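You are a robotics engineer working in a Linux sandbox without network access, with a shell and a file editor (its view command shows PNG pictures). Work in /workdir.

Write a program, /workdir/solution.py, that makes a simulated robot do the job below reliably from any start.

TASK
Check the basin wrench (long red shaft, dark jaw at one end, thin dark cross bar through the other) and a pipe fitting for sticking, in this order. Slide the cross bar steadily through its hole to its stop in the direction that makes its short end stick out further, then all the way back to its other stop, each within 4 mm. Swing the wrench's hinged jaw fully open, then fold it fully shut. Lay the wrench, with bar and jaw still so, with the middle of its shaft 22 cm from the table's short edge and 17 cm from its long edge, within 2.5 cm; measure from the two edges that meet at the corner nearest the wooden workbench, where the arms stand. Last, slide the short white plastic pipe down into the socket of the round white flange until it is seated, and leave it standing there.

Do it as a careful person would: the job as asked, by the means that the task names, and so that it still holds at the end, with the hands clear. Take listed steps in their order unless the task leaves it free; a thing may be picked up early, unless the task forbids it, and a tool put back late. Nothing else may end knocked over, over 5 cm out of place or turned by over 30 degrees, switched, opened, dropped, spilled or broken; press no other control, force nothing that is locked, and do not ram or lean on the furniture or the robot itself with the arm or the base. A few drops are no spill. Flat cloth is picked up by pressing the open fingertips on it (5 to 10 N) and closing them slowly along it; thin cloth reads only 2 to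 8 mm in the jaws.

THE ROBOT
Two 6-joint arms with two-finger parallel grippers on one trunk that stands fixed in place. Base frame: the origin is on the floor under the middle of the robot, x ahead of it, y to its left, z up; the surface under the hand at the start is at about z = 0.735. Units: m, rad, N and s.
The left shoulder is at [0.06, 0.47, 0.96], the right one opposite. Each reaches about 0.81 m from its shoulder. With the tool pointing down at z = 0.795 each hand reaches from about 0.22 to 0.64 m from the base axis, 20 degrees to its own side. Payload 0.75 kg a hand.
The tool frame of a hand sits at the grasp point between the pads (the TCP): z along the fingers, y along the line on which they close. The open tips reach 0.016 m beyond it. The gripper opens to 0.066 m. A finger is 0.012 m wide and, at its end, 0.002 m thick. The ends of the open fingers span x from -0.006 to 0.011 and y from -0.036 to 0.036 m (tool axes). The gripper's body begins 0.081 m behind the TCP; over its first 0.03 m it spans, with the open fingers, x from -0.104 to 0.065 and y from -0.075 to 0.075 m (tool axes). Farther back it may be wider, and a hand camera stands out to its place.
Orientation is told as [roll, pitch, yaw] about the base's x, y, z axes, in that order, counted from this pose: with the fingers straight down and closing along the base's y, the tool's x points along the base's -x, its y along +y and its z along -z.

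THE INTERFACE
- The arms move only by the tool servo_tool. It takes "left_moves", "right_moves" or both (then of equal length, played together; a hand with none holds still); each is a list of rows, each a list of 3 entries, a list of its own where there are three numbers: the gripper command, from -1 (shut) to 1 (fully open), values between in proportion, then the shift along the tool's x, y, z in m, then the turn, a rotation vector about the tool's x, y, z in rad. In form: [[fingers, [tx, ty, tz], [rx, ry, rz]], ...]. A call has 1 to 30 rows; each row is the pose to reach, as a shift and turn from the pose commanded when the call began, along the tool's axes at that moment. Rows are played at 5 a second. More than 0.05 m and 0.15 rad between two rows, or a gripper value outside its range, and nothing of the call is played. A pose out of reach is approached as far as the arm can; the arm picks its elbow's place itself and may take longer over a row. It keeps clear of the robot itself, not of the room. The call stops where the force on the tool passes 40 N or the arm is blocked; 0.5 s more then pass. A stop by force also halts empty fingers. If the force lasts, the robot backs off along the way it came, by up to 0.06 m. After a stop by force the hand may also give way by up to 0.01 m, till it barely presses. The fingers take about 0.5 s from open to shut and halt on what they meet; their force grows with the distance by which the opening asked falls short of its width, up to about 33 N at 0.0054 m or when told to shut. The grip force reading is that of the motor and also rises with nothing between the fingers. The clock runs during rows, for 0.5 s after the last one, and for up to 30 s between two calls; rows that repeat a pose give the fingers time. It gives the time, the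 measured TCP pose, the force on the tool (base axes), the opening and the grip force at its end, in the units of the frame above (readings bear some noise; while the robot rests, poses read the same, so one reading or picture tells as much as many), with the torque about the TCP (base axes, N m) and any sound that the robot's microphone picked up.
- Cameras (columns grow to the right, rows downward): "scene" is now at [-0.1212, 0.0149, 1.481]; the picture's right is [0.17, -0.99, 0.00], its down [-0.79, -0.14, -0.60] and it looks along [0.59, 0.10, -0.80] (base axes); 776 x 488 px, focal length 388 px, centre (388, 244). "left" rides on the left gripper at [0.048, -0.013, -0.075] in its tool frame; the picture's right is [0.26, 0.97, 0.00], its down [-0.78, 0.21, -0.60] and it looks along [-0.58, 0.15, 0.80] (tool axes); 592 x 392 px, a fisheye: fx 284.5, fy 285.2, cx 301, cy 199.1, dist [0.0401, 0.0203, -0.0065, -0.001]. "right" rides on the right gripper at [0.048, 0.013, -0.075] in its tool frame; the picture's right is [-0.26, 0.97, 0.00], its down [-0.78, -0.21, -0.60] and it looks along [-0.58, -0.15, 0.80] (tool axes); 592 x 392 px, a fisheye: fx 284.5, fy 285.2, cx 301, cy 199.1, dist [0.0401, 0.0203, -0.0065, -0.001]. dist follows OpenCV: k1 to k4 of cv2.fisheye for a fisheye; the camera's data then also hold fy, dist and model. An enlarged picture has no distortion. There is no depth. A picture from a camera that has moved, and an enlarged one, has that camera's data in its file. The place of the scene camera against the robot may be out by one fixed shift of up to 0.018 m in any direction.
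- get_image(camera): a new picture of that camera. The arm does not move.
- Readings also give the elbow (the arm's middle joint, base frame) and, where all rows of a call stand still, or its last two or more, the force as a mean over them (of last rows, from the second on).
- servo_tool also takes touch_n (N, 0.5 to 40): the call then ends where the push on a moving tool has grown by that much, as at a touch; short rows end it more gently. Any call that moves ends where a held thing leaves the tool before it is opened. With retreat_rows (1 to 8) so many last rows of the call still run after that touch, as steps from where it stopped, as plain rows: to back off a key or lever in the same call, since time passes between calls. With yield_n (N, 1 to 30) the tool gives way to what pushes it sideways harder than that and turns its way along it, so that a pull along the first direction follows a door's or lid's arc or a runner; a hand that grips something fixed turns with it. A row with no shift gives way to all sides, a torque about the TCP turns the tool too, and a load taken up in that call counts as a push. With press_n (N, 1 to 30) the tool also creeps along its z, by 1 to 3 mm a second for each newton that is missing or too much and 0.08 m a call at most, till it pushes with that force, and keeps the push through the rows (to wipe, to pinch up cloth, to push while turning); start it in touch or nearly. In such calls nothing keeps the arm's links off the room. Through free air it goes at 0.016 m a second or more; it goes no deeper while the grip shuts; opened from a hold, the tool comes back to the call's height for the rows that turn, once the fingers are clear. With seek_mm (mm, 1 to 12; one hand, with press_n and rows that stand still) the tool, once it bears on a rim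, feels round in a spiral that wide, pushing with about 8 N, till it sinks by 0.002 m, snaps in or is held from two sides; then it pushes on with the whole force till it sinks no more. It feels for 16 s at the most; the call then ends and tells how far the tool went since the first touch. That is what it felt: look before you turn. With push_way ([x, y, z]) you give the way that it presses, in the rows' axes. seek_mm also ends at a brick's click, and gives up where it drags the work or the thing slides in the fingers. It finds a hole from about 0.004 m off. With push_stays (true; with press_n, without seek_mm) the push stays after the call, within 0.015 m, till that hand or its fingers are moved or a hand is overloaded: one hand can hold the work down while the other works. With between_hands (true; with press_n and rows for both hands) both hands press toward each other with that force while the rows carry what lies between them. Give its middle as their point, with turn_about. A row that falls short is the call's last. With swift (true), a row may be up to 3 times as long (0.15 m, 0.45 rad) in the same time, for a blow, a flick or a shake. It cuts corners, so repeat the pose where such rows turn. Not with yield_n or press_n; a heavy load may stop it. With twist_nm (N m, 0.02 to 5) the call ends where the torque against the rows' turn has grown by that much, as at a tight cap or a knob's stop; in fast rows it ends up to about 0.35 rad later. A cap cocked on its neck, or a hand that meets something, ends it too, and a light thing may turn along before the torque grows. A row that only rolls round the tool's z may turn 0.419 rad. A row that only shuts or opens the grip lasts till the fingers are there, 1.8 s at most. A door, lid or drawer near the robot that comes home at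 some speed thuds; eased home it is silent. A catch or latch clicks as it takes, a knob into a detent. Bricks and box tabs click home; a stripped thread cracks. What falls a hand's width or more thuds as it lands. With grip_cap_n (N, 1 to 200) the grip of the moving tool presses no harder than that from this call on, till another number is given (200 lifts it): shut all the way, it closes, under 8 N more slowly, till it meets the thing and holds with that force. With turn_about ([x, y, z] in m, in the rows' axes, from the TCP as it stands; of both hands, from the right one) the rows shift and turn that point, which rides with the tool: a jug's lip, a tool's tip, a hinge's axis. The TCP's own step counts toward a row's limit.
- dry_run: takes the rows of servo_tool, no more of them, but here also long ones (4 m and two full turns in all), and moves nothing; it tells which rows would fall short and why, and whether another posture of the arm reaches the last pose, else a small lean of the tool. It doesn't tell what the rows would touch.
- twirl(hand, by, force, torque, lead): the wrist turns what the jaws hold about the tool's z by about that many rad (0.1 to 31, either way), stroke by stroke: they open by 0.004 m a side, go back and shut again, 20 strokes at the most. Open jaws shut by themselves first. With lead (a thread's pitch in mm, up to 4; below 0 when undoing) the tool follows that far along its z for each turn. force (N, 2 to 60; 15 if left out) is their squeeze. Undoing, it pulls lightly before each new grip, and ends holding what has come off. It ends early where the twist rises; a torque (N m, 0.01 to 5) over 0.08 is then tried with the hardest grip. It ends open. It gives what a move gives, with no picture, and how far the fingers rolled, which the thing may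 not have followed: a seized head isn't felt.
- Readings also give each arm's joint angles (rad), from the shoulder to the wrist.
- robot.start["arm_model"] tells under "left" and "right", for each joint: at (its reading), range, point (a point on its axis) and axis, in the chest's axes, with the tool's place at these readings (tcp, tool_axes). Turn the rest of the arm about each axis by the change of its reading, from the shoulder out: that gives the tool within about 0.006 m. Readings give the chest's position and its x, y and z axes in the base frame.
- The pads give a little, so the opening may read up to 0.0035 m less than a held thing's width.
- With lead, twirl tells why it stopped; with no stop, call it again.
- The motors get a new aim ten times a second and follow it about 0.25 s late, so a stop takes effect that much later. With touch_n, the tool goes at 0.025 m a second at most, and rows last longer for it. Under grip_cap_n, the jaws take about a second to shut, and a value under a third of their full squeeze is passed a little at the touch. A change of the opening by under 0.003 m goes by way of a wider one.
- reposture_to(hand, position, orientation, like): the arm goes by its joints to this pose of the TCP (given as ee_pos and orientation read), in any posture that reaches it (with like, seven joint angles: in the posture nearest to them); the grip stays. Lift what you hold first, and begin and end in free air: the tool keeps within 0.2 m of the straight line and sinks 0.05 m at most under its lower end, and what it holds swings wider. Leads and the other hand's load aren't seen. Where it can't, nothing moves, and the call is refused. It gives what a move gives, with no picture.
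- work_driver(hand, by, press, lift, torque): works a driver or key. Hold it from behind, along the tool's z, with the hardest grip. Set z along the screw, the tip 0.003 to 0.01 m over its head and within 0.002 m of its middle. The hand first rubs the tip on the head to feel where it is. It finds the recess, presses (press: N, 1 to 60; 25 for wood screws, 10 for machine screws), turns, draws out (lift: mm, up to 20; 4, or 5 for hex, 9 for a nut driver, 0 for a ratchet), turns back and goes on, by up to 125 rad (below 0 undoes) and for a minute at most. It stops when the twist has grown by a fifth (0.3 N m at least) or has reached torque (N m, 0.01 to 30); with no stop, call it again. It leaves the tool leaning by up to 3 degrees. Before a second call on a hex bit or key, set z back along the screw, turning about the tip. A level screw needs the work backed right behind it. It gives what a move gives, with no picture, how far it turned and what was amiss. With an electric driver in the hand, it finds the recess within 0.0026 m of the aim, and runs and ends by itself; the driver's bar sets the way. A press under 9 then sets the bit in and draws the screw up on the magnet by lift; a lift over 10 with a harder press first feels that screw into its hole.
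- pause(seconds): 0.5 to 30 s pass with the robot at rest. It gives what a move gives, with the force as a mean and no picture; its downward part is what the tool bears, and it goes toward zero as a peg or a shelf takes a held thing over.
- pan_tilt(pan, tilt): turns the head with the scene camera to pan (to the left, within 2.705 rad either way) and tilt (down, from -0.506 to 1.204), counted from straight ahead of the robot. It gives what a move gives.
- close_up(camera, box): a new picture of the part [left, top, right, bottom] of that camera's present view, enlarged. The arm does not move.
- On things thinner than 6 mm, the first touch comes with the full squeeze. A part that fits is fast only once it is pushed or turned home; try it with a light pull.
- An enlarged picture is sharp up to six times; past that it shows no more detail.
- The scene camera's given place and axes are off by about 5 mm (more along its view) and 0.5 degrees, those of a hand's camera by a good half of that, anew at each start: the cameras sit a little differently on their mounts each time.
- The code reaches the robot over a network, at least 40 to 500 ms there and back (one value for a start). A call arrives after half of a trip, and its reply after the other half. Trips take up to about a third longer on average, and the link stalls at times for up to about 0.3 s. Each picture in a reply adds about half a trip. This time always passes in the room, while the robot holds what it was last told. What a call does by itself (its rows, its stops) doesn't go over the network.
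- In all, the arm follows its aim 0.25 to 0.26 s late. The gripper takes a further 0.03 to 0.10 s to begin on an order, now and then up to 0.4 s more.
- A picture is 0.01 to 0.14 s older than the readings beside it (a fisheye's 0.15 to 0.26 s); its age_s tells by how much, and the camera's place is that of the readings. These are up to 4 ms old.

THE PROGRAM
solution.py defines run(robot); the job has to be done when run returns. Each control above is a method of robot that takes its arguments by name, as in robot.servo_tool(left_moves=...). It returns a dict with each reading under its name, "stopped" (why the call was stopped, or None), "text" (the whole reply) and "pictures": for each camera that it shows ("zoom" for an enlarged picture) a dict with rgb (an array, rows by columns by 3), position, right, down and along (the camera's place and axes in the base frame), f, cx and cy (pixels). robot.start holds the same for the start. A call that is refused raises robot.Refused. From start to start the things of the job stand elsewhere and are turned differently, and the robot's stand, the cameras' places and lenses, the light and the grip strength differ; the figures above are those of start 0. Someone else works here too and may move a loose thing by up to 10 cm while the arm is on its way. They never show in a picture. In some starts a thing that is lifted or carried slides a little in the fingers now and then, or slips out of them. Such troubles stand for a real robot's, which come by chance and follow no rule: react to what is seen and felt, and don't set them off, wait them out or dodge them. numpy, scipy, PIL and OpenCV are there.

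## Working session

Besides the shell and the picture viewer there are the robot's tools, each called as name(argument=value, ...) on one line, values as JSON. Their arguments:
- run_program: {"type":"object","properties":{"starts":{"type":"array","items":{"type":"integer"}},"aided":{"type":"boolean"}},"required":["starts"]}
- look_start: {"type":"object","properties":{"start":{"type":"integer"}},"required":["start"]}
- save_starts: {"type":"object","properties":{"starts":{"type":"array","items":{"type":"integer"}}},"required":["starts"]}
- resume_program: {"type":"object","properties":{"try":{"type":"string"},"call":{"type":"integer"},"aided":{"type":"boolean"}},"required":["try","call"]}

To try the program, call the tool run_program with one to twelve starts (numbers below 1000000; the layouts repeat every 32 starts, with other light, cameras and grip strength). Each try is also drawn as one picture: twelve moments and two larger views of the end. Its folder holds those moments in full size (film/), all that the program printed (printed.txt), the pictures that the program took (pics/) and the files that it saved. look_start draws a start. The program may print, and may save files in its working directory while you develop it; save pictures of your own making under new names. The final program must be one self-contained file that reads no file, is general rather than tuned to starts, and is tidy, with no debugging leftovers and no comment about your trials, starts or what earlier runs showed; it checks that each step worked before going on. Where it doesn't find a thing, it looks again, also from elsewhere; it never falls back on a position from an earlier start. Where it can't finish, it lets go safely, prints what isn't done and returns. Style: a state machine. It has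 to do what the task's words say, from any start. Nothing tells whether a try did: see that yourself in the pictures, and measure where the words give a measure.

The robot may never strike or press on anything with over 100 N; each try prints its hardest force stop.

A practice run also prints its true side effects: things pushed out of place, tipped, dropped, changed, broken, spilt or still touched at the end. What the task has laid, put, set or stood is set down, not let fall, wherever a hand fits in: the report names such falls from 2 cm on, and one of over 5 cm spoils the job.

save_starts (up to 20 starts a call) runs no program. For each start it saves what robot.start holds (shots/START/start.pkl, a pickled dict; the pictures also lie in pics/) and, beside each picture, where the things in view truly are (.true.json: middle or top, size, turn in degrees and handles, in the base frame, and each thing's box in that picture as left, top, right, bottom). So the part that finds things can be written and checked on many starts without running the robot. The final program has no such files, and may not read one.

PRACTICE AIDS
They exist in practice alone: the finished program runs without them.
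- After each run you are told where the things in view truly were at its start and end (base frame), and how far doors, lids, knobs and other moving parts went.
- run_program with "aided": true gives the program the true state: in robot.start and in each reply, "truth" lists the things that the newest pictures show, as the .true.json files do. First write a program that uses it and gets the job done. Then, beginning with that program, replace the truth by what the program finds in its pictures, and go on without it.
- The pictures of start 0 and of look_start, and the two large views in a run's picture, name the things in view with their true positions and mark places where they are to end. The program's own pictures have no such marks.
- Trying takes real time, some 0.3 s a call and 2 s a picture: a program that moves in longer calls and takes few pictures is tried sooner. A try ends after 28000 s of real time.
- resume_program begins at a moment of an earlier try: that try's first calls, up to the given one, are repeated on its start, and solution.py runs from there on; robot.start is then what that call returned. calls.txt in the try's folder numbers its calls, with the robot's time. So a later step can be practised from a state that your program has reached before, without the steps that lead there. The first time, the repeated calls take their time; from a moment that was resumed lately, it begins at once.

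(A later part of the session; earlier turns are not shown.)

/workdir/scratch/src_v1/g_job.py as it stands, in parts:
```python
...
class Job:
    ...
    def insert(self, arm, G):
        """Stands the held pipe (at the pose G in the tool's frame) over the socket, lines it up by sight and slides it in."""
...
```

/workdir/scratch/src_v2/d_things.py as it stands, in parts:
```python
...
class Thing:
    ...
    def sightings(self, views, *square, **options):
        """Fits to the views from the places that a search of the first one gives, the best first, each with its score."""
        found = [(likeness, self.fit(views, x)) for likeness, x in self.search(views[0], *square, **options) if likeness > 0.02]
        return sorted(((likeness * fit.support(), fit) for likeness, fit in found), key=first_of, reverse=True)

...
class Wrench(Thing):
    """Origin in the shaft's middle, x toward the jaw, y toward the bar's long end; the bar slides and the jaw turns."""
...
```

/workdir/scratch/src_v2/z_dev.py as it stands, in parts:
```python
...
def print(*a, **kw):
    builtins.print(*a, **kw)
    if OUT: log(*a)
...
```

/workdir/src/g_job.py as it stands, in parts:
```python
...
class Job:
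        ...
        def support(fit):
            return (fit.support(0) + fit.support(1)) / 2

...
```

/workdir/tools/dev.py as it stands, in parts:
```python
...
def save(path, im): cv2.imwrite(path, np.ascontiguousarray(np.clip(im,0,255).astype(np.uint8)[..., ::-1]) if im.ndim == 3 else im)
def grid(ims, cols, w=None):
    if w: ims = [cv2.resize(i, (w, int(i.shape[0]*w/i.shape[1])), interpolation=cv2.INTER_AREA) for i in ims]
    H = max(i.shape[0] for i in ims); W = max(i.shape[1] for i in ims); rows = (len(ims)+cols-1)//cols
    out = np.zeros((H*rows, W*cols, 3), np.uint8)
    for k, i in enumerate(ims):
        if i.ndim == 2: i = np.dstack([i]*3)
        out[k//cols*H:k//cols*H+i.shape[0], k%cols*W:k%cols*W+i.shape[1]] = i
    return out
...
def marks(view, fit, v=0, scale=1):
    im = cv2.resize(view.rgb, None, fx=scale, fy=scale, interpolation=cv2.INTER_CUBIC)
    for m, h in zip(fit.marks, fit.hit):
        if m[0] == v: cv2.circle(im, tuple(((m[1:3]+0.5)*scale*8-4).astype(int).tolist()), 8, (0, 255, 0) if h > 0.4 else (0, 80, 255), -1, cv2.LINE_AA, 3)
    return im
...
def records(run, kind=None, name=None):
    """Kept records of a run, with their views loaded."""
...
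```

```bash
cd /workdir; cat src/f_plan.py src/z_dev.py; cat tools/brief.sh tools/sum.sh tools/ins.sh
```

```text
# ---------------------------------------------------------------- choosing grips and places

HOVER, LOW_LIFT, HIGH_LIFT = 0.055, 0.018, 0.046
TIP_FLOOR = TABLE + 0.0025
HAND_DISCS = np.array([(x, y, -0.081) for x in np.linspace(-0.094, 0.055, 5) for y in np.linspace(-0.065, 0.065, 5)])

Grip = collections.namedtuple('Grip', 'point closing opening width floor leans rolls')
Plan = collections.namedtuple('Plan', 'cost arm thing part grip hold')
NO_PLAN = Plan(np.inf, *[None] * 5)

BAR_GRIPS = [Grip((-0.1206, -0.023, -0.001), 0.1, 0.030, 0.0089, TIP_FLOOR, (0, -0.15, 0.15), (0, -0.12, 0.12))]
JAW_GRIPS = [Grip((-0.001, -0.028, 0), 0, 0.044, 0.026, TIP_FLOOR + 0.001, (0, -0.2, 0.2, -0.4, 0.4), (0, -0.15, 0.15))]
SHAFT_GRIPS = [Grip((x, 0, 0), np.pi / 2, 0.030, 0.016, TIP_FLOOR - 0.0005, (0, -0.25, 0.25, -0.45, 0.45), (0,))
               for x in (0, -0.008, 0.008)]
BOSS_GRIPS = [Grip((0, 0, 0.022), closing, 0.05, 0.031, TABLE + 0.011, (0, -0.3, 0.3, -0.55, 0.55), (0,))
              for closing in np.arange(0, 3.1, np.pi / 6)]
PIPE_GRIPS = [Grip((0, 0, 0), np.pi / 2, 0.042, 0.0195, TIP_FLOOR - 0.0005, (0, -0.25, 0.25, -0.5, 0.5), (0, -0.15, 0.15))]
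SEATING_GRIPS = [PIPE_GRIPS[0]._replace(point=(x, 0, 0), leans=(-0.4, -0.55, -0.7)) for x in (-0.018, 0.018)]
CARRYING_GRIPS = {Wrench: SHAFT_GRIPS, Flange: BOSS_GRIPS, Pipe: PIPE_GRIPS}


def pinch(point, closing, lean, roll, grip):
    """The tool's pose with the point between the fingers and their lowest corner at the grip's floor."""
    R = turn(Z * (closing - np.pi / 2)) @ turn(X * roll) @ turn(Y * lean) @ DOWN
    lowest = min(R[2] @ [x, y * grip.opening / 2, 0] for x in (-0.005, 0.005) for y in (-1, 1))
    depth = (point[2] + lowest - grip.floor) / -R[2, 2]
    return frame(R, point - R @ [0.004, 0, TIP - depth])


def pinches(part, grip):
    """The ways to take a grip of a part that lies at this pose, each with a cost for its slant."""
    point = apply(part, grip.point)
    for flip, lean, roll in itertools.product((0, np.pi), grip.leans, grip.rolls):
        yield 0.6 * abs(lean) + 2.5 * abs(roll), pinch(point, yaw_of(part) + grip.closing + flip, lean, roll, grip)


def hand_discs(T, opening):
    """The room that the open fingers and the hand's body take."""
    fingers = [(0.003, side * (opening / 2 + out), z, radius) for side in (-1, 1)
               for out, z, radius in ((0.001, TIP, 0.005), (0.003, TIP - 0.008, 0.007), (0.006, TIP - 0.02, 0.01))]
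    discs = np.vstack([fingers, np.c_[HAND_DISCS, np.full(len(HAND_DISCS), 0.012)]])
    return np.c_[apply(T, discs[:, :3]), discs[:, 3]]


def raised(T, height):
    return shifted(T, Z * height)


def bar_stroke(x, T, slide):
    return between(T, shifted(T, turn(Z * x[3]) @ Y * (x[4] - slide)), 0.0018)


def jaw_stroke(x, T, angle):
    pivot = apply(flat_frame(*x[:4]), JAW_PIVOT)
    return [swung(T, pivot, Z * a) for a in np.linspace(0, angle - x[5], int(abs(angle - x[5]) / 0.05) + 2)[1:]]


def stand_gap(discs):
    return (discs[:, 0] - discs[:, 3]).min() - STAND_FRONT


def route(thing, target, n):
    """A thing's places on its way to a target. The way bows out where it would pass close by the robot's stand."""
    s = np.linspace(0, 1, n + 1)[1:]
    way = thing.x + np.outer(s, target - thing.x)
    if min(thing.x[0], target[0]) - thing.size < STAND_FRONT + 0.03:
        way[:, 0] += np.clip([0.03 - stand_gap(thing.discs(x)) for x in way], 0, 0.15 * np.minimum(s, 1 - s))
    return way


def carried(thing, target, T, step, angle):
    """The tool's poses that take a thing along its route, from a grip at T."""
    n = int(max(norm((target - thing.x)[:2]) / step, abs(target[3] - thing.x[3]) / angle)) + 1
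    return [flat_frame(*x[:4]) @ inv(thing.pose) @ T for x in route(thing, target, n)]


def upright(place, azimuth):
    """The pose of the pipe with its +x end down at a place."""
    R = turn(Z * azimuth)
    return frame(np.array([-Z, R @ Y, R @ X]).T, place + Z * PIPE_LENGTH / 2)


def past_socket(T):
    """The tool's pose, from the one T with the pipe seated, at which its camera sees the whole socket in front of the pipe."""
    return shifted(T, unit(T[:3, 2] * [1, 1, 0]) * 0.022 + Z * 0.045)


def cheapest(options, rough, *finer, most=250):
    """The option with the least sum of costs, and that sum. The finer costs are reckoned only while an option may still win."""
    best, least = None, np.inf
    for cost, option in sorted(((rough(option), option) for option in options), key=first_of)[:most]:
        for more in finer:
            if cost < least - 0.05:
                cost += more(option)
            else:
                break
        else:
            if cost < least:
                best, least = option, cost
    return least, best


class Planner:
    """Weighs arms, grips and places. A cost under 1 is easy; over 2, something is in the way or hard to reach."""

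    def __init__(self, bench, arms):
        self.bench, self.arms = bench, arms
        self.tried, self.blocked = [], []

    def grudge(self, arm, T):
        return sum(other is arm and norm(gap(T, F) * [10, 10, 10, 1, 1, 1]) < 0.2 for other, F in self.tried) * 0.6

    def plan(self, thing, x, body, grips, motion, more=None):
        """The best arm and grip for a motion, which gives the tool's poses that follow the pose of the grip.
        A further cost may be given as a function of the arm and that pose."""
        part = thing.poses(x)[body]

        def reach(option):
            arm, grip, _, T = option
            poses = motion(T)
            return arm.cost([raised(T, HOVER), T] + poses + [raised(poses[-1], HOVER)]) + self.grudge(arm, T)

        def room(option):
            _, grip, _, T = option
            return self.bench.crowding(np.vstack([hand_discs(P, grip.opening) for P in [T] + motion(T)]), thing)

        def rest(option):
            return more(option[0], option[3]) if more else 0.0

        options = [(arm, grip, slant + 0.03 * k, T) for k, grip in enumerate(grips) for slant, T in pinches(part, grip) for arm in self.arms]
        cost, option = cheapest(options, lambda option: option[2], reach, room, rest)
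        if option is None:
            return NO_PLAN
        arm, grip, _, T = option
        return Plan(cost, arm, thing, body, grip, inv(part) @ T)

    def sliding(self, x, slide):
        wrench = self.bench.wrench
        plan = self.plan(wrench, x, 1, BAR_GRIPS, lambda T: bar_stroke(x, T, slide)[-1:])
        swept = wrench.discs(np.r_[x[:4], slide, x[5]], top=False)[len(wrench.room[0]):-len(wrench.room[2])]
        return plan._replace(cost=plan.cost + 0.5 * self.bench.crowding(swept, wrench))

    def swinging(self, x, angle):
        return self.plan(self.bench.wrench, x, 2, JAW_GRIPS, lambda T: jaw_stroke(x, T, angle)[::-6][::-1])

    def lifting(self, x):
        wrench = self.bench.wrench
        return self.plan(wrench, x, 0, SHAFT_GRIPS[:1], lambda T: [T], lambda arm, T: 2.5 * (not arm.can_carry([T, raised(T, LOW_LIFT)], wrench.weight)))

    def passages(self, thing, target):
        """The costs and heights for taking a thing past all that lies on its way to a place, the best first. At no height it is drawn."""
        way = np.vstack([thing.discs(x, top=False) for x in route(thing, target, 11)])
        stand = nearness((stand_gap(way) - 0.004) / 2)
        return sorted((extra + self.bench.crowding(way + [0, 0, lift - 0.008, 0], thing) + self.blocked.count((thing, lift)), lift)
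                      for lift, extra in ((LOW_LIFT, 0.2 * stand), (HIGH_LIFT, 0.6 + stand), (0, 1.0)))

    def passage(self, thing, target, passages, arm, T):
        """The best of these passages that an arm has the strength for, from a grip at T."""
        way = [T] + carried(thing, target, T, 0.05, 0.3)
        return next((cost, lift) for cost, lift in passages if not lift or arm.can_carry([T] + [raised(P, lift) for P in way], thing.weight))

    def carrying(self, thing, target):
        """The plan for carrying a thing; its cost leaves out that of the best passage."""
        passages = self.passages(thing, target)
        return self.plan(thing, thing.x, 0, CARRYING_GRIPS[type(thing)], lambda T: carried(thing, target, T, 0.15, 0.8),
                         lambda arm, T: self.passage(thing, target, passages, arm, T)[0] - passages[0][0])

    def seat(self, arm, hold):
        """The cost and the tool's pose for seating the pipe, with the tool at this pose in the pipe's frame."""
        bench = self.bench
        down = np.eye(4) if hold[0, 2] > 0 else flat_frame(0, 0, 0, np.pi)
        poses = [upright(bench.flange.x[:3] + Z * PLATE_TOP, a) @ down @ hold for a in np.arange(-np.pi, np.pi, 0.17)]
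        return cheapest(poses, lambda T: abs(wrap(np.arctan2(T[1, 2], T[0, 2]) - arm.azimuth(T[:3, 3]))) * 0.2,
                        lambda T: 2 * nearness((apply(T, HAND_BODY)[:, 2].min() - TABLE - 0.008) / 4),
                        lambda T: arm.cost([past_socket(T), T, T @ frame(p=-Z * 0.04)]),
                        lambda T: bench.crowding(hand_discs(T, 0.03), bench.pipe), most=16)

    def seating_cost(self):
        """A function that gives the plan for seating the pipe from a place."""
        known = {}

        def seating(x):
            def afterwards(arm, T):
                hold = inv(flat_frame(*x[:4])) @ T
                key = arm.side, round(abs(hold[0, 2]), 2), round(hold[0, 3] * np.sign(hold[0, 2]), 2)
                if key not in known:
                    known[key] = self.seat(arm, hold)[0]
                return known[key]

            return self.plan(self.bench.pipe, x, 0, SEATING_GRIPS, lambda T: [T], afterwards)

        return seating

    def places(self, thing, middle, radius, step, swing):
        s = np.arange(-(radius // step), radius // step + 1) * step
        turns = np.arange(-(swing // 0.2), swing // 0.2 + 1) * 0.2
        return [np.r_[middle[:2] + (dx, dy), thing.x[2], thing.x[3] + a, thing.x[4:]]
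                for dx, dy, a in itertools.product(s, s, turns) if np.hypot(dx, dy) <= radius]

    def effort(self, thing, x):
        return 2 * norm((x - thing.x)[:2]) + 0.2 * abs(x[3] - thing.x[3])

    def free_place(self, thing, options, avoid, *finer, but=(), margin=0.006):
        """The cost and the best of these places to carry a thing to, clear of all else and of the discs to avoid."""
        bench = self.bench

        def rough(x):
            discs = thing.discs(x, top=False) + [0, 0, 0, margin]
            return self.effort(thing, x) + bench.exposure(discs) + bench.crowding(discs, thing, *but) + nearness(disc_gap(discs, avoid))

        return cheapest(options, rough, lambda x: self.passages(thing, x)[0][0], *finer, lambda x: self.carrying(thing, x).cost)

    def berth(self, flange_home):
        """How the wrench is to lie at the goal. Being in the way counts against the pipe's and the flange's present places."""
        bench = self.bench
        wrench, pipe, flange = bench.wrench, bench.pipe, bench.flange

        def rough(x):
            discs = wrench.discs(x, top=False)
            in_way = disc_gap(discs, flange.discs())
            shift = max(0.0, 0.008 - disc_gap(discs, flange.discs(flange_home)))
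            return (self.effort(wrench, x) + (norm(x[:2] - bench.goal[:2]) / 0.012) ** 2 + 0.1 * bench.exposure(discs)
                    + nearness(bench.clutter_gap(discs)) + min(1.0, nearness(disc_gap(discs, pipe.discs()) - 0.006))
                    + min(nearness(in_way - 0.002), 1 + (shift / 0.028) ** 4))

        def reach(x):
            move, passages = flat_frame(*x[:4]) @ inv(wrench.pose), self.passages(wrench, x)
            ways = [(slant, arm, T) for slant, T in pinches(wrench.pose, SHAFT_GRIPS[0]) for arm in self.arms]
            return cheapest(ways, first_of, lambda way: way[1].cost([way[2], move @ way[2]]),
                            lambda way: self.passage(wrench, x, passages, *way[1:])[0])[0]

        return cheapest(self.places(wrench, bench.goal, 0.0121, 0.004, 1.3), rough, reach)


import pickle
np.set_printoptions(suppress=True, linewidth=200)
import builtins
def log(*a):
    if OUT: builtins.print(*a, file=OUT[0], flush=True)
    else: builtins.print(*a)
def print(*a, **kw):
    builtins.print(*a, **kw)
    if OUT: log(*a)
OUT = []
def truth(reply, name):
    for t in reply.get('truth', []):
        if t['name'] == name: return t
class Spy:
    def __init__(s, robot): s.r = robot; s.start = robot.start; s.Refused = robot.Refused; s.n = 0; s.last = robot.start; s.f = open('trace.txt', 'w'); OUT[:] = [open('out.txt', 'w')]
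    def __getattr__(s, name):
        def call(**kw):
            r = getattr(s.r, name)(**kw); s.n += 1; s.last = r; report(s)
            side = 'left' if 'left_moves' in kw or kw.get('hand') == 'left' else 'right'
            opts = {k: (np.degrees(v).round().astype(int).tolist() if k == 'like' else v) for k, v in kw.items() if not k.endswith('_moves') and k not in ('position', 'orientation')}
            extra = [l for l in r['text'].split('\n') if not l.startswith(('t:', 'left_', 'right_', 'chest', 'head', 'left joints', 'right joints'))]
            s.f.write(f"{s.n} {name} {opts} t={r.get('t')} " + (f"{side} p={r[side+'_ee_pos']} o={r[side+'_orientation']} F={r[side+'_force']} T={r[side+'_ft_torque']} w={r[side+'_grip_width']} g={r[side+'_grasp_force']} " if 'left_ee_pos' in r else '') + ' | '.join(extra)[:400] + '\n'); s.f.flush()
            return r
        return call
def state(reply):
    w, b, j = (truth(reply, n) for n in ('basin wrench', 'wrench cross bar', 'wrench jaw'))
    return f"W {w and (w['centre'], w['yaw'], w['tilt'])} bar {b and b['now']} jaw {j and j['now']}"

SEEN = {}
KEPT = []
def report(robot):
    for t in robot.last.get('truth', []): SEEN[t['name']] = t
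    if not SEEN: return ''
    now = {t['name'] for t in robot.last.get('truth', [])}
    def g(n, f): return (f(SEEN[n]) + ('' if n in now else '?')) if n in SEEN else '-'
    pose = lambda t: '%d,%d,%d y%d t%d' % (*[round(c * 1000) for c in t['centre']], t['yaw'], t['tilt'])
    return ' | '.join(['W ' + g('basin wrench', pose), g('wrench cross bar', lambda t: str(t['now'])), g('wrench jaw', lambda t: str(t['now'])),
                       'P ' + g('white pipe stub', pose), 'F ' + g('socket flange', pose)])
def meta(view):
    d = {k: v for k, v in view.__dict__.items() if k not in ('rgb', 'features', 'blind')}
    d['blind'] = None if view.blind is None else np.packbits(view.blind)
    d['sum'] = int(view.rgb.astype(np.int64).sum())
    return d
def keep(kind, views, **kw):
    KEPT.append({'kind': kind, 'views': [meta(v) for v in views], 'truth': copy.deepcopy(SEEN), **copy.deepcopy(kw)})
def save_kept():
    pickle.dump(KEPT, open('log.pkl', 'wb'))
import os
class Pk(pickle.Pickler):
    def persistent_id(s, o):
        if isinstance(o, Spy): return 'robot'
        if isinstance(o, type) and globals().get(o.__name__) is o and o.__module__ == Job.__module__: return 'c:' + o.__name__
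class Unpk(pickle.Unpickler):
    def persistent_load(s, p): return s.robot if p == 'robot' else globals()[p[2:]]
def checkpoint(job, name, **kw):
    if 'truth' not in job.robot.start or name in ('set_up', 'calibrate', 'recover'): return
    job.bench.whole.features = None
    with open('ck_%03d_%s.pkl' % (job.robot.n, name), 'wb') as f:
        Pk(f).dump({'job': job, 'name': name, 'n': job.robot.n, 'start': job.robot.start, 'seen': SEEN, **kw})
def restore(robot, path):
    u = Unpk(open(path, 'rb')); u.robot = robot; D = u.load()
    robot.n, robot.start = D['n'], D['start']; SEEN.update(D['seen'])
    return D
#!/bin/bash
for d in "$@"; do for r in /workdir/runs/$d*; do echo -n "$(basename $r): "; grep -E "^(==|Trouble|plan|room|berth|Not|The job|Traceback|.*Error)" $r/out.txt | awk '/^==/{sub("slide_bar_","",$2); printf "%s ",$2;next} /^plan/{for(i=2;i<=NF;i++) if($i=="left"||$i=="right"){printf "(%s %s%s) ",substr($2,1,1),$(i-1),substr($i,1,1)};next} /^(berth|room)/{printf "[%s %s] ",$1,$2;next} {printf "<%s> ",substr($0,1,110)}' | sed 's/set_up calibrate survey//'; echo; done; done
#!/bin/bash
for d in "$@"; do for r in /workdir/runs/$d*; do echo "#### $(basename $r)"; f=$r/out.txt; [ -f $f ] || f=$r/printed.txt; grep -E "^(==|Trouble|plan|room|berth|Not|The job|Traceback|.*Error)" $f | grep -v -E "^== (set_up|calibrate|recover)" | cut -c1-${W:-130}; done; done
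#!/bin/bash
r=$(ls -d /workdir/runs/${1:-}* | tail -1); echo $r
sed -n '/== find_socket/,$p' $r/out.txt | grep -v -E "down|track|parts|off goal" | sed -e 's/W [-0-9,]* y[-0-9]* t[0-9]*?* | [-0-9.]*?* | [-0-9.]*?* |//' | awk '/^   pipe/{p=$(NF-1)" "$NF; next} /^   socket/{s=$0; sub("   socket","",s); next} /^   off/{print $0, "pipe",p,s; next} {print}' | tr -s ' ' | cut -c1-160
```

```bash
cd /workdir; for s in 032_start4 032_start13 032_start24; do echo "#### $s"; sed -n '/== slide_bar_out/,/== swing_jaw/p' runs/$s/out.txt | grep -v "track" | sed -e 's/| P .*//' | cut -c1-150; done
```

```text
#### 032_start4
== slide_bar_out W 343,72,745 y46 t0 | 0.008 | 0.2 
plan basin wrench 1 0.0 right [ 61.  43.  85.   0.  52. 100.]
   parts [0.56, 0.7, 0.0] [  0.1   0.1   0.    1.5   0.3 100. ] slide 8.2 jaw 0.7
   down [ 0.3  0.9  0.1 -4.8 -0.4 -0.3]
   down [-0.5 -0.6 -0.8 -3.9  1.4  2.2]
   down [-0.6 -1.4  2.5 -7.2  2.1  1.9]
   held 0.0094 [0.6 0.4 2.1 6.5 0.5 2.1] W 343,74,745 y46 t0 | 0.008 | 1.2 
   stroke [-1.7  5.6  2.1 12.2 -2.6  5.7] 0.0094 W 347,71,745 y49 t0 | 0.0194 | 1.1 
   parts [0.57, 0.71, 0.0] [  0.1   0.1   0.    1.5   0.2 100. ] slide 20.0 jaw 0.7
== slide_bar_out W 347,70,745 y49 t0 | 0.0199 | 1.1 
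plan basin wrench 1 0.0 right [59. 43. 85.  0. 52. 95.]
   parts [0.57, 0.74, 0.0] [  0.1   0.1   0.    1.4   0.2 100. ] slide 20.0 jaw 0.7
   down [ 0.4 -0.6 -0.9  0.1  2.7  0.8]
   down [-1.  -0.8 -1.  -1.8  5.1 -0. ]
   down [-0.   0.8  2.4  1.9 -1.8  0.6]
   held 0.0093 [ 0.5  1.8  2.   4.4 -3.5  0.6] W 348,72,745 y49 t0 | 0.0194 | 0.4 
   stroke [-0.9  5.   2.  14.  -2.9  0.9] 0.0093 W 351,70,745 y50 t0 | 0.0244 | 0.4 
   parts [0.57, 0.72, 0.0] [  0.1   0.1   0.    1.4   0.2 100. ] slide 25.0 jaw 0.7
== slide_bar_out W 351,70,745 y50 t0 | 0.0248 | 0.4 
plan basin wrench 1 0.05 right [ 58.  43.  85.  -0.  52. -87.]
   parts [0.63, 0.79, 0.09] [ 0.1  0.1  0.   1.5  0.4 80.2] slide 21.4 jaw 25.8
   parts [0.56, 0.82, 0.06] [ 0.1  0.1  0.   1.5  0.3 90.1] slide 26.2 jaw 11.3
   parts [0.61, 0.81, 0.25] [ 0.1  0.1  0.   1.4  0.4 66.4] slide 21.6 jaw 15.3
   parts [0.6, 0.81, 0.06] [ 0.1  0.1  0.   1.5  0.4 96.5] slide 21.9 jaw 60.7
   down [ 1.5  0.2 -0.4 -4.4  0.1 -0.3]
   down [ 0.1 -0.9 -0.4 -5.  -0.7  1.1]
   down [-0.8 -1.5  2.3 -6.3  0.9  1.9]
   held 0.0095 [-0.3 -0.1  2.   0.2  1.4 -1.1] W 351,70,745 y50 t0 | 0.0247 | 0.5 
   stroke [-1.8  2.9  1.9  9.6 -2.3 -2.7] 0.0092 W 353,69,745 y51 t0 | 0.03 | 0.5 
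   parts [0.57, 0.83, 0.42] [ 0.2  0.1  0.   1.5  0.3 26.4] slide 31.5 jaw 13.5
== slide_bar_back W 353,69,745 y52 t0 | 0.03 | 0.5 
plan basin wrench 1 0.0 right [56. 43. 85.  0. 52. 90.]
   parts [0.52, 0.7, 0.0] [  0.1   0.1   0.    1.4   0.3 100. ] slide 30.1 jaw 0.7
   down [-0.9 -0.8 -0.9 -5.7  3.1  1.9]
   down [-1.1 -0.7 -1.3 -5.3  3.9  3.1]
   down [-0.6  0.4  1.7  5.5  0.2 -0. ]
   held 0.0092 [-0.7  0.2  1.7  7.4 -0.9 -2.9] W 353,69,745 y52 t0 | 0.03 | 0.5 
   stroke [  8.4  -0.8   2.4   9.2 -13.3  -3.9] 0.0092 W 354,74,745 y51 t0 | 0.0058 | 0.5 
   parts [0.56, 0.87, 0.0] [  0.1   0.1   0.    1.5   0.3 100. ] slide 4.6 jaw 0.7
== slide_bar_back W 354,74,745 y51 t0 | 0.0048 | 0.5 
plan basin wrench 1 0.0 right [59. 45. 82.  0. 53. 94.]
   parts [0.57, 0.8, 0.0] [  0.1   0.1   0.    1.5   0.3 100. ] slide 4.7 jaw 0.7
   down [ 0.3 -0.4 -0.1  0.9  2.9 -4.5]
   down [ 0.2  1.1  0.8  4.8 -0.  -0.5]
   down [ 0.   1.2  2.3  4.2 -4.7  1.5]
   held 0.0092 [-0.1  1.   2.3  2.5 -3.6  1.5] W 355,75,745 y51 t0 | 0.0048 | 0.1 
   stroke [ 5.8 -0.5  2.2  4.5 -5.2 -0.9] 0.0092 W 356,78,745 y51 t0 | 0.0016 | 0.1 
   parts [0.56, 0.84, 0.0] [  0.1   0.1   0.    1.4   0.3 100. ] slide 1.4 jaw 0.7
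== swing_jaw W 356,78,745 y51 t0 | 0.0014 | 0.1 
#### 032_start13
== slide_bar_out W 342,94,745 y46 t0 | 0.008 | 0.2 
plan basin wrench 1 0.0 right [ 63.  47.  76.   0.  56. 100.]
   parts [0.39, 0.83, 0.0] [  0.1   0.1   0.    1.7   0.2 100. ] slide 7.1 jaw 1.2
   down [ 0.1 -0.5 -0.6 -3.2  3.   1.9]
   down [-0.5 -0.   0.6 -0.8  1.2  2. ]
   down [-1.3 -1.3 -1.5 -4.1  5.1  2.1]
   held 0.009 [-1.  -0.8 -2.7 -0.7  1.3  2.2] W 342,95,745 y46 t1 | 0.0077 | -0.0 
   stroke [ 0.5  3.  -2.3  7.4 -3.   3.4] 0.009 W 348,90,745 y50 t0 | 0.0194 | -0.0 
   parts [0.4, 0.85, 0.0] [  0.1   0.1   0.    1.6   0.3 100. ] slide 18.9 jaw 1.2
== slide_bar_out W 349,90,745 y50 t0 | 0.0194 | -0.0 
plan basin wrench 1 0.0 right [60. 47. 77.  0. 56. 94.]
   parts [0.4, 0.87, 0.0] [  0.1   0.1   0.    1.7   0.3 100. ] slide 18.9 jaw 1.2
   down [-0.7 -0.3 -0.7  0.5  1.4  2.4]
   down [-0.5 -0.2  0.5 -3.8  2.2  1.5]
   down [-0.5 -0.5 -0.9 -4.9  0.7  1.6]
   held 0.0088 [-0.4 -0.7 -1.3 -4.9  0.7  1.6] W 349,90,745 y50 t1 | 0.0194 | 0.1 
   stroke [-0.1  2.  -1.1 11.7 -1.7 -3.2] 0.0088 W 351,89,745 y51 t0 | 0.0289 | 0.1 
   parts [0.4, 0.87, 0.0] [  0.1   0.1   0.    1.6   0.2 100. ] slide 28.2 jaw 1.2
== slide_bar_back W 352,89,745 y51 t0 | 0.0289 | 0.1 
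plan basin wrench 1 0.01 right [58. 47. 77.  0. 56. 91.]
   parts [0.4, 0.87, 0.0] [  0.1   0.1   0.    1.6   0.2 100. ] slide 28.2 jaw 1.2
   down [ 0.2  0.1  0.7  1.1 -2.8 -1.5]
   down [-1.1 -0.2 -0.8 -2.1  1.5  4.6]
   down [ 0.7  1.5  1.2  4.7 -2.7 -1.3]
   held 0.0091 [ 1.   1.5  1.   6.6 -1.7 -3.3] W 353,92,745 y52 t0 | 0.0286 | 1.4 
   stroke [ 4.8 -1.6 -0.1  0.4 -0.5 -2.4] 0.0091 W 353,91,746 y51 t3 | -0.0 | 1.3 
   parts [0.4, 0.9, 0.0] [  0.1   0.1   0.    1.7   0.3 100. ] slide -0.2 jaw 1.2
== swing_jaw W 353,92,745 y51 t0 | -0.0 | 1.3 
#### 032_start24
== slide_bar_out W 429,143,745 y46 t0 | 0.008 | 0.1 
plan basin wrench 1 0.19 left [57. 47. 78. -4. 47. 21.]
   parts [0.41, 0.68, 0.0] [  0.1   0.1   0.    1.4   0.2 100. ] slide 7.1 jaw 30.0
   down [-0.7 -0.7 -0.3 -0.5  4.  -2.7]
   down [-0.7 -0.5 -0.9 -0.2  3.5 -1.9]
   down [-0.4 -0.2 -0.2  1.1  1.1 -0.9]
   held 0.0088 [-0.3 -0.1 -0.6 -0.5 -2.8 -2.5] W 429,143,745 y46 t1 | 0.008 | 0.0 
   stroke [-0.9  0.8 -3.3  4.   0.6 -3. ] 0.0088 W 431,141,746 y47 t3 | 0.03 | -0.0 
   parts [0.4, 0.77, 0.0] [  0.1   0.1   0.    1.4   0.2 100. ] slide 28.8 jaw 2.2
== slide_bar_back W 430,141,745 y47 t0 | 0.0299 | -0.0 
plan basin wrench 1 0.18 left [56. 51. 69. -3. 52. 21.]
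   parts [0.4, 0.72, 0.0] [  0.1   0.1   0.    1.4   0.2 100. ] slide 28.8 jaw 2.2
   down [ 0.   0.1  0.4 -1.1  0.5  2.7]
   down [-0.4  0.9 -1.8  4.2  3.8  1.6]
   down [-1.2  1.6 -1.2  8.8  6.4 -1.6]
   held 0.0091 [-1.4  1.5 -1.8  8.8  6.3 -3.6] W 431,142,745 y47 t0 | 0.0297 | 0.5 
   stroke [ 2.  -1.8 -1.  -5.6 -6.3 -8.5] 0.009 W 430,143,745 y47 t1 | 0.0026 | 0.5 
   parts [0.41, 0.73, 0.0] [  0.1   0.1   0.    1.4   0.2 100. ] slide 1.7 jaw 45.0
== swing_jaw W 430,142,745 y47 t0 | 0.0025 | 0.5 
```

```bash
cd /workdir; cat scratch/z1.py; cat scratch/b3.py | head -50; grep -h -E "calibrated|lined up" runs/03[0-2]*/out.txt runs/03[0-1]*/printed.txt 2>/dev/null | cut -c1-200
```

```text
import sys; sys.path.insert(0,'tools')
import dev
from dev import *
dev.__dict__['log']=lambda *a:None
for run in sys.argv[1:]:
    txt=open(glob.glob(f'runs/{run}/out.txt')[0]).read().split('\n')
    sides=[l.split()[2] for l in txt if l.startswith('lined up')]
    H={'left':[],'right':[]}
    for l in txt:
        if l.startswith('plan'): side='left' if 'left' in l else 'right'
        if l.startswith('   held'): H[side].append(float(l.split('[')[1].split()[2]))
    R=[r for r in records(run,'track') if len(r['views'])>3]
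    for side,r in zip(sides,R):
        th={'basin wrench':Wrench,'flange':Flange}[r['name']](); th.x=r['x'].copy(); th.track(r['views'],0.04)
        sp=np.array(th.spread); sp[2]=0.005
        f=Fit(r['views'],th.bodies,th.poses,th.x,sp,th.reaches)
        fl=Flange(); t=r['truth']['socket flange']['centre']; tw=r['truth']['basin wrench']['centre']; fl.x[:2]=np.array(t[:2])+th.x[:2]-tw[:2]
        g=Fit(r['views'],fl.bodies,fl.poses,fl.x,(0.01,0.01,0.005,0),fl.reaches)
        print(run,side,'dz wrench %.1f (%.2f) flange %.1f (%.2f)'%((f.x[2]-th.x[2])*1000,f.support(),(g.x[2]-TABLE)*1000,g.support()),'held z',H[side],flush=True)
import sys; sys.path.insert(0,'tools'); sys.path.insert(0,'scratch')
import dev
from dev import *
L=[]
dev.__dict__['log']=lambda *a:L.append(a) if a[0]=='further' else None
out=[]; G=[]
for run in sys.argv[1:]:
  R=[r for r in records(run,'track','basin wrench') if r['views']]
  row=[]
  for k,r in enumerate(R):
    if len(r['views'])>1: continue
    th=Wrench(); th.x=r['x'].copy()
    if not th.track(r['views'],r['radius']): row.append('%d:X'%k); continue
    t=r['truth']
    e=(th.x[4]-t['wrench cross bar']['now'])*1000; j=np.degrees(th.x[5])-t['wrench jaw']['now']
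    s=''
    if th.seen[SLIDE]:
        out.append(e); s+='s%.1f'%e if abs(e)>1.3 else ''
        if L and L[-1][1]>0.002: G.append((round(L[-1][4]*1000-t['wrench cross bar']['now']*1000),)+L[-1][2:4])
    if th.seen[ANGLE] and abs(j)>3: s+='j%.0f'%j
    if s: row.append('%d:%s'%(k,s))
  print(run,len(R),' '.join(row),flush=True)
out=np.array(out); print(len(out),np.median(out).round(2),(abs(out)>1.3).sum()); print(sorted(G,key=lambda g:-g[1]))
calibrated left 8 803 True [-0.   -0.01 -0.26  0.09 -1.77  1.33] [-2.8 -1.4  4.1] [-0.13 -0.12  0.  ] 0.17
lined up left basin wrench [-2.   4.8  0.  -0.8]
calibrated right 8 1090 True [ 0.   -0.07  0.45  1.99  2.05 -1.36] [ 0.9 -1.5  2.7] [-0.39  0.11  0.02] 0.18
lined up right basin wrench [20.6  0.3  0.   2.7]
calibrated left 8 738 True [-0.   -0.03 -0.18  2.44  0.34 -2.75] [-1.1 -1.1  0.4] [-0.   -0.11  0.02] 0.18
lined up left basin wrench [10.7  4.9  0.  10.5]
calibrated right 8 1043 True [-0.    0.   -0.1  -0.41 -2.43 -0.53] [-2.9  0.3  0.5] [ 0.28 -0.15 -0.05] 0.14
lined up right basin wrench [-4.6  0.4  0.  -9.1]
calibrated left 8 889 True [ 0.    0.03  0.02 -1.21  0.44  2.83] [-3.   1.   3.2] [-0.13  0.03 -0.02] 0.16
lined up left basin wrench [-4.5  0.7  0.  -6.1]
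calibrated right 8 1096 True [-0.   -0.04 -0.33 -2.17 -1.72  0.93] [ 1.5 -2.5 -0.4] [-0.2   0.04  0.03] 0.16
lined up right basin wrench [-18.3   6.2   0.   13.4]
calibrated left 8 769 True [ 0.    0.02  0.16  2.4   1.02 -1.01] [-0.9  1.9 -0.2] [ 0.08  0.03 -0.01] 0.17
lined up left basin wrench [ 2.5 20.5  0.  15.4]
calibrated right 8 1189 True [ 0.   -0.04 -0.65  2.42 -1.26  1.11] [ 0.6 -1.  -1.4] [0.03 0.1  0.01] 0.21
lined up right basin wrench [ -7.    7.2   0.  -15.4]
calibrated left 8 865 True [ 0.    0.   -0.07 -1.59  1.04 -1.41] [-3.9  0.7  2.2] [ 0.1   0.1  -0.01] 0.2
lined up left basin wrench [  1.    4.    0.  -15.5]
calibrated right 8 1064 True [-0.   -0.01 -0.08  3.42  3.66 -0.56] [ 0.9  1.8 -1.7] [ 0.11 -0.08  0.02] 0.18
lined up right basin wrench [ 22.4  -2.7   0.  -18.2]
calibrated right 8 882 True [ 0.   -0.08  0.06 -1.41  1.23 -0.85] [ 1.  -1.4  3.4] [0.01 0.03 0.02] 0.23
lined up right basin wrench [-1.2  8.2  0.   9.4]
calibrated left 8 817 True [ 0.   -0.04 -0.41  5.19  3.16 -0.57] [ 4.7  0.9 -1.6] [-0.03  0.27 -0.04] 0.26
lined up left flange [32.7  1.4  0.   0. ]
calibrated right 8 934 True [-0.    0.02  0.05 -3.84 -0.17  0.33] [4.5 1.6 0.6] [ 0.13 -0.01  0.02] 0.16
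lined up right basin wrench [-1.2 -2.   0.  21.9]
calibrated left 8 783 True [ 0.    0.   -0.07 -4.79 -1.93 -2.32] [ 2.7  1.2 -1.9] [-0.01 -0.2  -0.04] 0.21
lined up left basin wrench [-12.1   0.6   0.  -27.4]
calibrated right 8 1096 True [ 0.   -0.02  0.4   0.96  0.42 -7.56] [-6.6  1.8  6.3] [0.11 0.16 0.04] 0.22
lined up right basin wrench [ 9.3 10.1  0.   2.6]
calibrated left 8 808 True [ 0.    0.01 -0.52  3.4  -0.96 -1.23] [2.3 0.3 0.9] [ 0.15  0.01 -0.02] 0.16
lined up left basin wrench [12.5 12.9  0.  30.2]
calibrated right 8 982 True [ 0.   -0.01  0.15 -2.68  1.11  1.11] [2.5 0.6 0.2] [ 0.15  0.01 -0.  ] 0.17
lined up right basin wrench [10.5  9.5  0.  20.7]
calibrated left 8 1081 True [ 0.   -0.13 -0.48  1.55 -1.8  -3.11] [0.  3.1 2.3] [-0.07  0.16 -0.05] 0.22
lined up left basin wrench [-4.6 16.3  0.  14.1]
calibrated right 8 1107 True [-0.   -0.02 -0.27  0.81  0.75  0.98] [ 0.3 -0.1 -0.8] [-0.09 -0.02  0.04] 0.14
lined up right basin wrench [5.5 6.4 0.  2.4]
calibrated left 8 790 True [-0.   -0.02 -0.05  0.05  0.81 -1.68] [-0.3 -5.3  1.3] [-0.04 -0.21  0.03] 0.16
lined up left basin wrench [6.8 8.5 0.  0.4]
calibrated right 8 969 True [ 0.   -0.01  0.05 -0.44 -1.89  0.14] [ 4.   1.1 -0.3] [ 0.21 -0.04  0.04] 0.12
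lined up right basin wrench [-4.   9.2  0.   6.2]
calibrated left 8 770 True [-0.    0.01 -0.18 -1.6   0.41 -0.4 ] [-3.9  2.6  8.1] [-0.18  0.09 -0.04] 0.21
lined up left basin wrench [  3.7  -1.4   0.  -14.6]
calibrated right 8 1051 True [ 0.    0.04 -0.11  2.1  -0.29 -0.29] [ 5.3  2.6 -4.6] [ 0.53 -0.16 -0.08] 0.22
lined up right basin wrench [ 12.   -7.2   0.  -17.1]
calibrated left 7 689 True [-0.    0.    0.14 -4.02 -4.14 -7.71] [ 4.7  1.9 -2.6] [ 0.14 -0.02 -0.02] 0.24
lined up left basin wrench [ -9.2  -1.7   0.  -22.9]
calibrated right 8 815 True [-0.    0.01  0.14 -1.34  1.18 -0.89] [1.3 2.5 0.7] [0.04 0.23 0.02] 0.16
lined up right basin wrench [12.2 -9.5  0.  -1.1]
calibrated left 8 1046 True [-0.   -0.01  0.07 -0.8  -1.41 -3.32] [1.  0.7 3.9] [-0.07 -0.2   0.01] 0.19
lined up left basin wrench [ 1.7 -2.5  0.  -1. ]
calibrated right 8 860 True [-0.   -0.08 -0.32  0.37  1.05  1.31] [-1.4 -0.4  3. ] [0.11 0.16 0.03] 0.17
lined up right basin wrench [ 8.2 -2.7  0.   0.1]
```

```bash
cd /workdir; head -20 runs/032_start4/out.txt | cut -c1-200; cat tools/dev.py; python3 scratch/z1.py 032_start4 032_start13 032_start24 032_start8 032_start10 032_start16 032_start31 032_start37
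```

```text
== set_up W 343,72,745 y46 t0 | 0.008 | 0.2 | P 368,-37,746 y60 t0 | F 447,71,751 y38 t0
   find basin wrench [(0.36, 0.62, [0.342, 0.06]), (0.27, 0.49, [0.341, 0.061]), (0.16, 0.44, [0.335, 0.053]), (0.14, 0.4, [0.677, 0.203]), (0.14, 0.44, [0.662, 0.217])]
   parts [0.45, 0.0, 0.88] [ 0.3  0.3  0.   1.9 10.  17.9] slide 11.2 jaw 0.8
table [ 0.7551 -0.117   0.735  -0.7867] 0.68 lift 0.0142 goal [0.3876 0.0673 0.735 ]
   find flange [(0.67, 0.95, [0.458, 0.062]), (0.66, 0.94, [0.458, 0.062]), (0.19, 0.47, [0.427, 0.369]), (0.18, 0.34, [0.425, 0.068]), (0.17, 0.33, [0.424, 0.068])]
== calibrate W 343,72,745 y46 t0 | 0.008 | 0.2 | P 368,-37,746 y60 t0 | F 447,71,751 y38 t0
   track basin wrench 0.37 [0.59, 0.61, 0.88] [-0.  -0.   0.  -0.2  0.1  2.8]
   parts [0.59, 0.48, 0.89] [ 0.1  0.1  0.   1.1  0.4 11.7] slide 8.2 jaw 0.7
   track flange 0.67 [0.97, 0.95] [-0.3 -0.6  0.   0. ]
calibrated left 8 817 True [ 0.   -0.04 -0.41  5.19  3.16 -0.57] [ 4.7  0.9 -1.6] [-0.03  0.27 -0.04] 0.26
   track basin wrench 0.37 [0.6, 0.6, 0.88] [ 0.   0.   0.   0.4  0.1 -2.5]
   parts [0.61, 0.49, 0.89] [ 0.1  0.1  0.   1.   0.4 11.7] slide 8.2 jaw 0.7
   track flange 0.67 [0.97, 0.95] [0. 0. 0. 0.]
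   track basin wrench 0.18 [0.38, 0.26, 0.56] [-30.4   1.1   0.  -38.   -3.  -75.3]
   track flange 0.49 [0.74, 0.63] [-32.7  -1.4   0.    0. ]
lined up left flange [32.7  1.4  0.   0. ]
   track basin wrench 0.37 [0.6, 0.62, 0.88] [ 0.  -0.   0.   0.3  0.1 -0.7]
   parts [0.6, 0.62, 0.88] [ 0.1  0.1  0.   1.   0.3 11.6] slide 7.5 jaw 0.6
   track flange 0.67 [0.97, 0.96] [0. 0. 0. 0.]
calibrated right 8 934 True [-0.    0.02  0.05 -3.84 -0.17  0.33] [4.5 1.6 0.6] [ 0.13 -0.01  0.02] 0.16
import sys, glob, json, os
for _f in sorted(glob.glob('/workdir/src/[a-z]_*.py')): exec(compile(''.join('\n' if l.endswith('# final\n') else l for l in open(_f)), _f, 'exec'))
def save(path, im): cv2.imwrite(path, np.ascontiguousarray(np.clip(im,0,255).astype(np.uint8)[..., ::-1]) if im.ndim == 3 else im)
def grid(ims, cols, w=None):
    if w: ims = [cv2.resize(i, (w, int(i.shape[0]*w/i.shape[1])), interpolation=cv2.INTER_AREA) for i in ims]
    H = max(i.shape[0] for i in ims); W = max(i.shape[1] for i in ims); rows = (len(ims)+cols-1)//cols
    out = np.zeros((H*rows, W*cols, 3), np.uint8)
    for k, i in enumerate(ims):
        if i.ndim == 2: i = np.dstack([i]*3)
        out[k//cols*H:k//cols*H+i.shape[0], k%cols*W:k%cols*W+i.shape[1]] = i
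    return out
def load_view(path):
    d = json.load(open(path[:-4]+'.json')); d['rgb'] = cv2.imread(path)[..., ::-1].copy(); return View(d)
def ortho(view, T, xr, yr, res):
    xs = np.arange(xr[0], xr[1], res); ys = np.arange(yr[1], yr[0], -res); A, B = np.meshgrid(xs, ys)
    uv = view.project(apply(T, np.dstack([A, B, 0*A]))).astype(np.float32)
    return cv2.remap(view.rgb, uv[..., 0], uv[..., 1], cv2.INTER_CUBIC)
def marks(view, fit, v=0, scale=1):
    im = cv2.resize(view.rgb, None, fx=scale, fy=scale, interpolation=cv2.INTER_CUBIC)
    for m, h in zip(fit.marks, fit.hit):
        if m[0] == v: cv2.circle(im, tuple(((m[1:3]+0.5)*scale*8-4).astype(int).tolist()), 8, (0, 255, 0) if h > 0.4 else (0, 80, 255), -1, cv2.LINE_AA, 3)
    return im
def crop(im, uv, m=20, size=400):
    lo = uv.min(0)-m; hi = uv.max(0)+m; c = (lo+hi)/2; s = (hi-lo).max()
    M = np.array([[size/s, 0, size/2-c[0]*size/s], [0, size/s, size/2-c[1]*size/s]])
    return cv2.warpAffine(im, M, (size, size), flags=cv2.INTER_CUBIC)
def views_of(run, key='views'):
    D = pickle.load(open(f'/workdir/runs/{run}/log.pkl','rb')); out = []
    for d in D[key]:
        v = View.__new__(View); v.__dict__.update(d); v.white = whiteness(v.rgb); out.append(v)
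    return out, D

_PICS = {}
def records(run, kind=None, name=None):
    """Kept records of a run, with their views loaded."""
    run = sorted(glob.glob(f'/workdir/runs/{run}*'))[0]
    out = []
    if run not in _PICS:
        _PICS[run] = [(p, json.load(open(p[:-4] + '.json'))) for p in sorted(glob.glob(run + '/pics/*zoom.png'))]
    for r in pickle.load(open(run + '/log.pkl', 'rb')):
        if (kind and r['kind'] != kind) or (name and r.get('name') != name): continue
        views = []
        for m in r['views']:
            v = View.__new__(View); v.__dict__.update(m); v.features = None; v.rgb = None
            for p, j in _PICS[run]:
                if abs(j['f'] - m['f']) < 0.2 and norm(np.array(j['position']) - m['told'][:3, 3]) < 0.0003 and norm(np.array(j['along']) - m['told'][:3, 2]) < 0.002:
                    rgb = cv2.imread(p)[..., ::-1].copy()
                    if int(rgb.astype(np.int64).sum()) == m['sum']: v.rgb, v.path = rgb, p; break
            if v.rgb is None: continue
            if m['blind'] is not None: v.blind = np.unpackbits(m['blind'])[:v.rgb[..., 0].size].reshape(v.rgb.shape[:2]) > 0
            views.append(v)
        out.append({**r, 'views': views, 'run': os.path.basename(run)})
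    return out
032_start4 left dz wrench 0.2 (0.11) flange 2.9 (0.27) held z [0.0, -0.4, -0.9, -0.2]
032_start4 right dz wrench -4.8 (0.78) flange -1.8 (0.50) held z [2.1, 2.0, 2.0, 1.7, 2.3]
032_start13 left dz wrench -1.7 (0.61) flange -1.6 (0.79) held z [-0.5, -1.5]
032_start13 right dz wrench -2.0 (0.64) flange -3.0 (0.59) held z [-2.7, -1.3, 1.0, 0.2]
032_start24 left dz wrench -2.9 (0.63) flange -4.4 (0.76) held z [-0.6, -1.8, 0.0, -0.8, -1.6]
032_start24 right dz wrench -0.1 (0.61) flange 0.1 (0.75) held z [0.6]
032_start8 left dz wrench 1.8 (0.61) flange 0.8 (0.75) held z [-0.0, 2.0]
032_start8 right dz wrench -3.1 (0.59) flange -4.1 (0.74) held z [-0.7, -0.5, -1.8]
032_start10 left dz wrench -0.5 (0.59) flange -1.0 (0.73) held z [0.6, 0.4, 0.9, -0.9]
032_start10 right dz wrench -3.7 (0.61) flange -3.6 (0.80) held z [-0.8, -1.0]
032_start16 left dz wrench 0.2 (0.67) flange -0.0 (0.82) held z [0.2, 0.7, 0.2]
032_start16 right dz wrench 1.0 (0.63) flange -0.1 (0.70) held z [0.3, -0.8, 0.6]
032_start31 left dz wrench 0.8 (0.60) flange 1.4 (0.83) held z [0.8, 0.6, 0.0, 0.5, 1.5]
032_start31 right dz wrench -1.7 (0.62) flange -1.4 (0.80) held z []
032_start37 right dz wrench -1.2 (0.76) flange -1.4 (0.84) held z [0.6, -1.2, 0.2, 0.8, -0.7, -0.4]
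```

```bash
cd /workdir; cat > scratch/c1.py <<'E'
import sys; sys.path.insert(0,'tools')
import dev
from dev import *
R=records('032_start4','track')
M=[r for r in R if len(r['views'])>3]
r=M[0]
th=Wrench(); th.x=r['x'].copy(); 
found=th.sightings(r['views'],th.x,0.04,0.25)
fit=found[0][1]
print([(round(s,2),round(f.support(),2)) for s,f in found])
ims=[marks(v,fit,k) for k,v in enumerate(r['views'])]
save('scratch/o.png',grid(ims,3,520))
for k,v in enumerate(r['views']):
    f=th.fit([v],fit.x); print(k,round(f.support(),2),((f.x-fit.x)*1000).round(1),np.degrees(v.joints).round())
E
python3 scratch/c1.py
```

```text
[(np.float64(0.18), np.float32(0.39)), (np.float64(0.18), np.float32(0.33)), (np.float64(0.09), np.float32(0.29)), (np.float64(0.09), np.float32(0.29))]
0 0.47 [   3.5   -0.1    0.    10.9    0.4 -158.7] [53. 31. 78.  0. 71.  0.]
1 0.54 [  -0.    -0.9    0.     6.    -1.5 -102.4] [ 66.  25.  91. -18.  57.  74.]
2 0.5 [  1.1  -0.4   0.   -1.2  -1.3 -96.6] [ 60.  10. 112.  -9.  35.  81.]
3 0.48 [  0.4   0.5   0.  -10.9   3.2 -43.4] [ 74.  26. 106. -44.  47.  73.]
4 0.49 [   5.4    2.2    0.    18.6   -1.7 -191. ] [ 39.  25.  83.  17.  73. -37.]
5 0.51 [-1.2  0.2  0.  -4.   4.5 80.1] [ 50.  13. 113.   2.  34. -59.]
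6 0.45 [ -2.   -0.5   0.   -1.8 -16.   74.3] [ 39.  23. 102.  27.  46. -77.]
7 0.41 [   2.8    2.1    0.    18.2   -3.4 -111.2] [ 54.   6. 123.  -1.  25.   1.]
```

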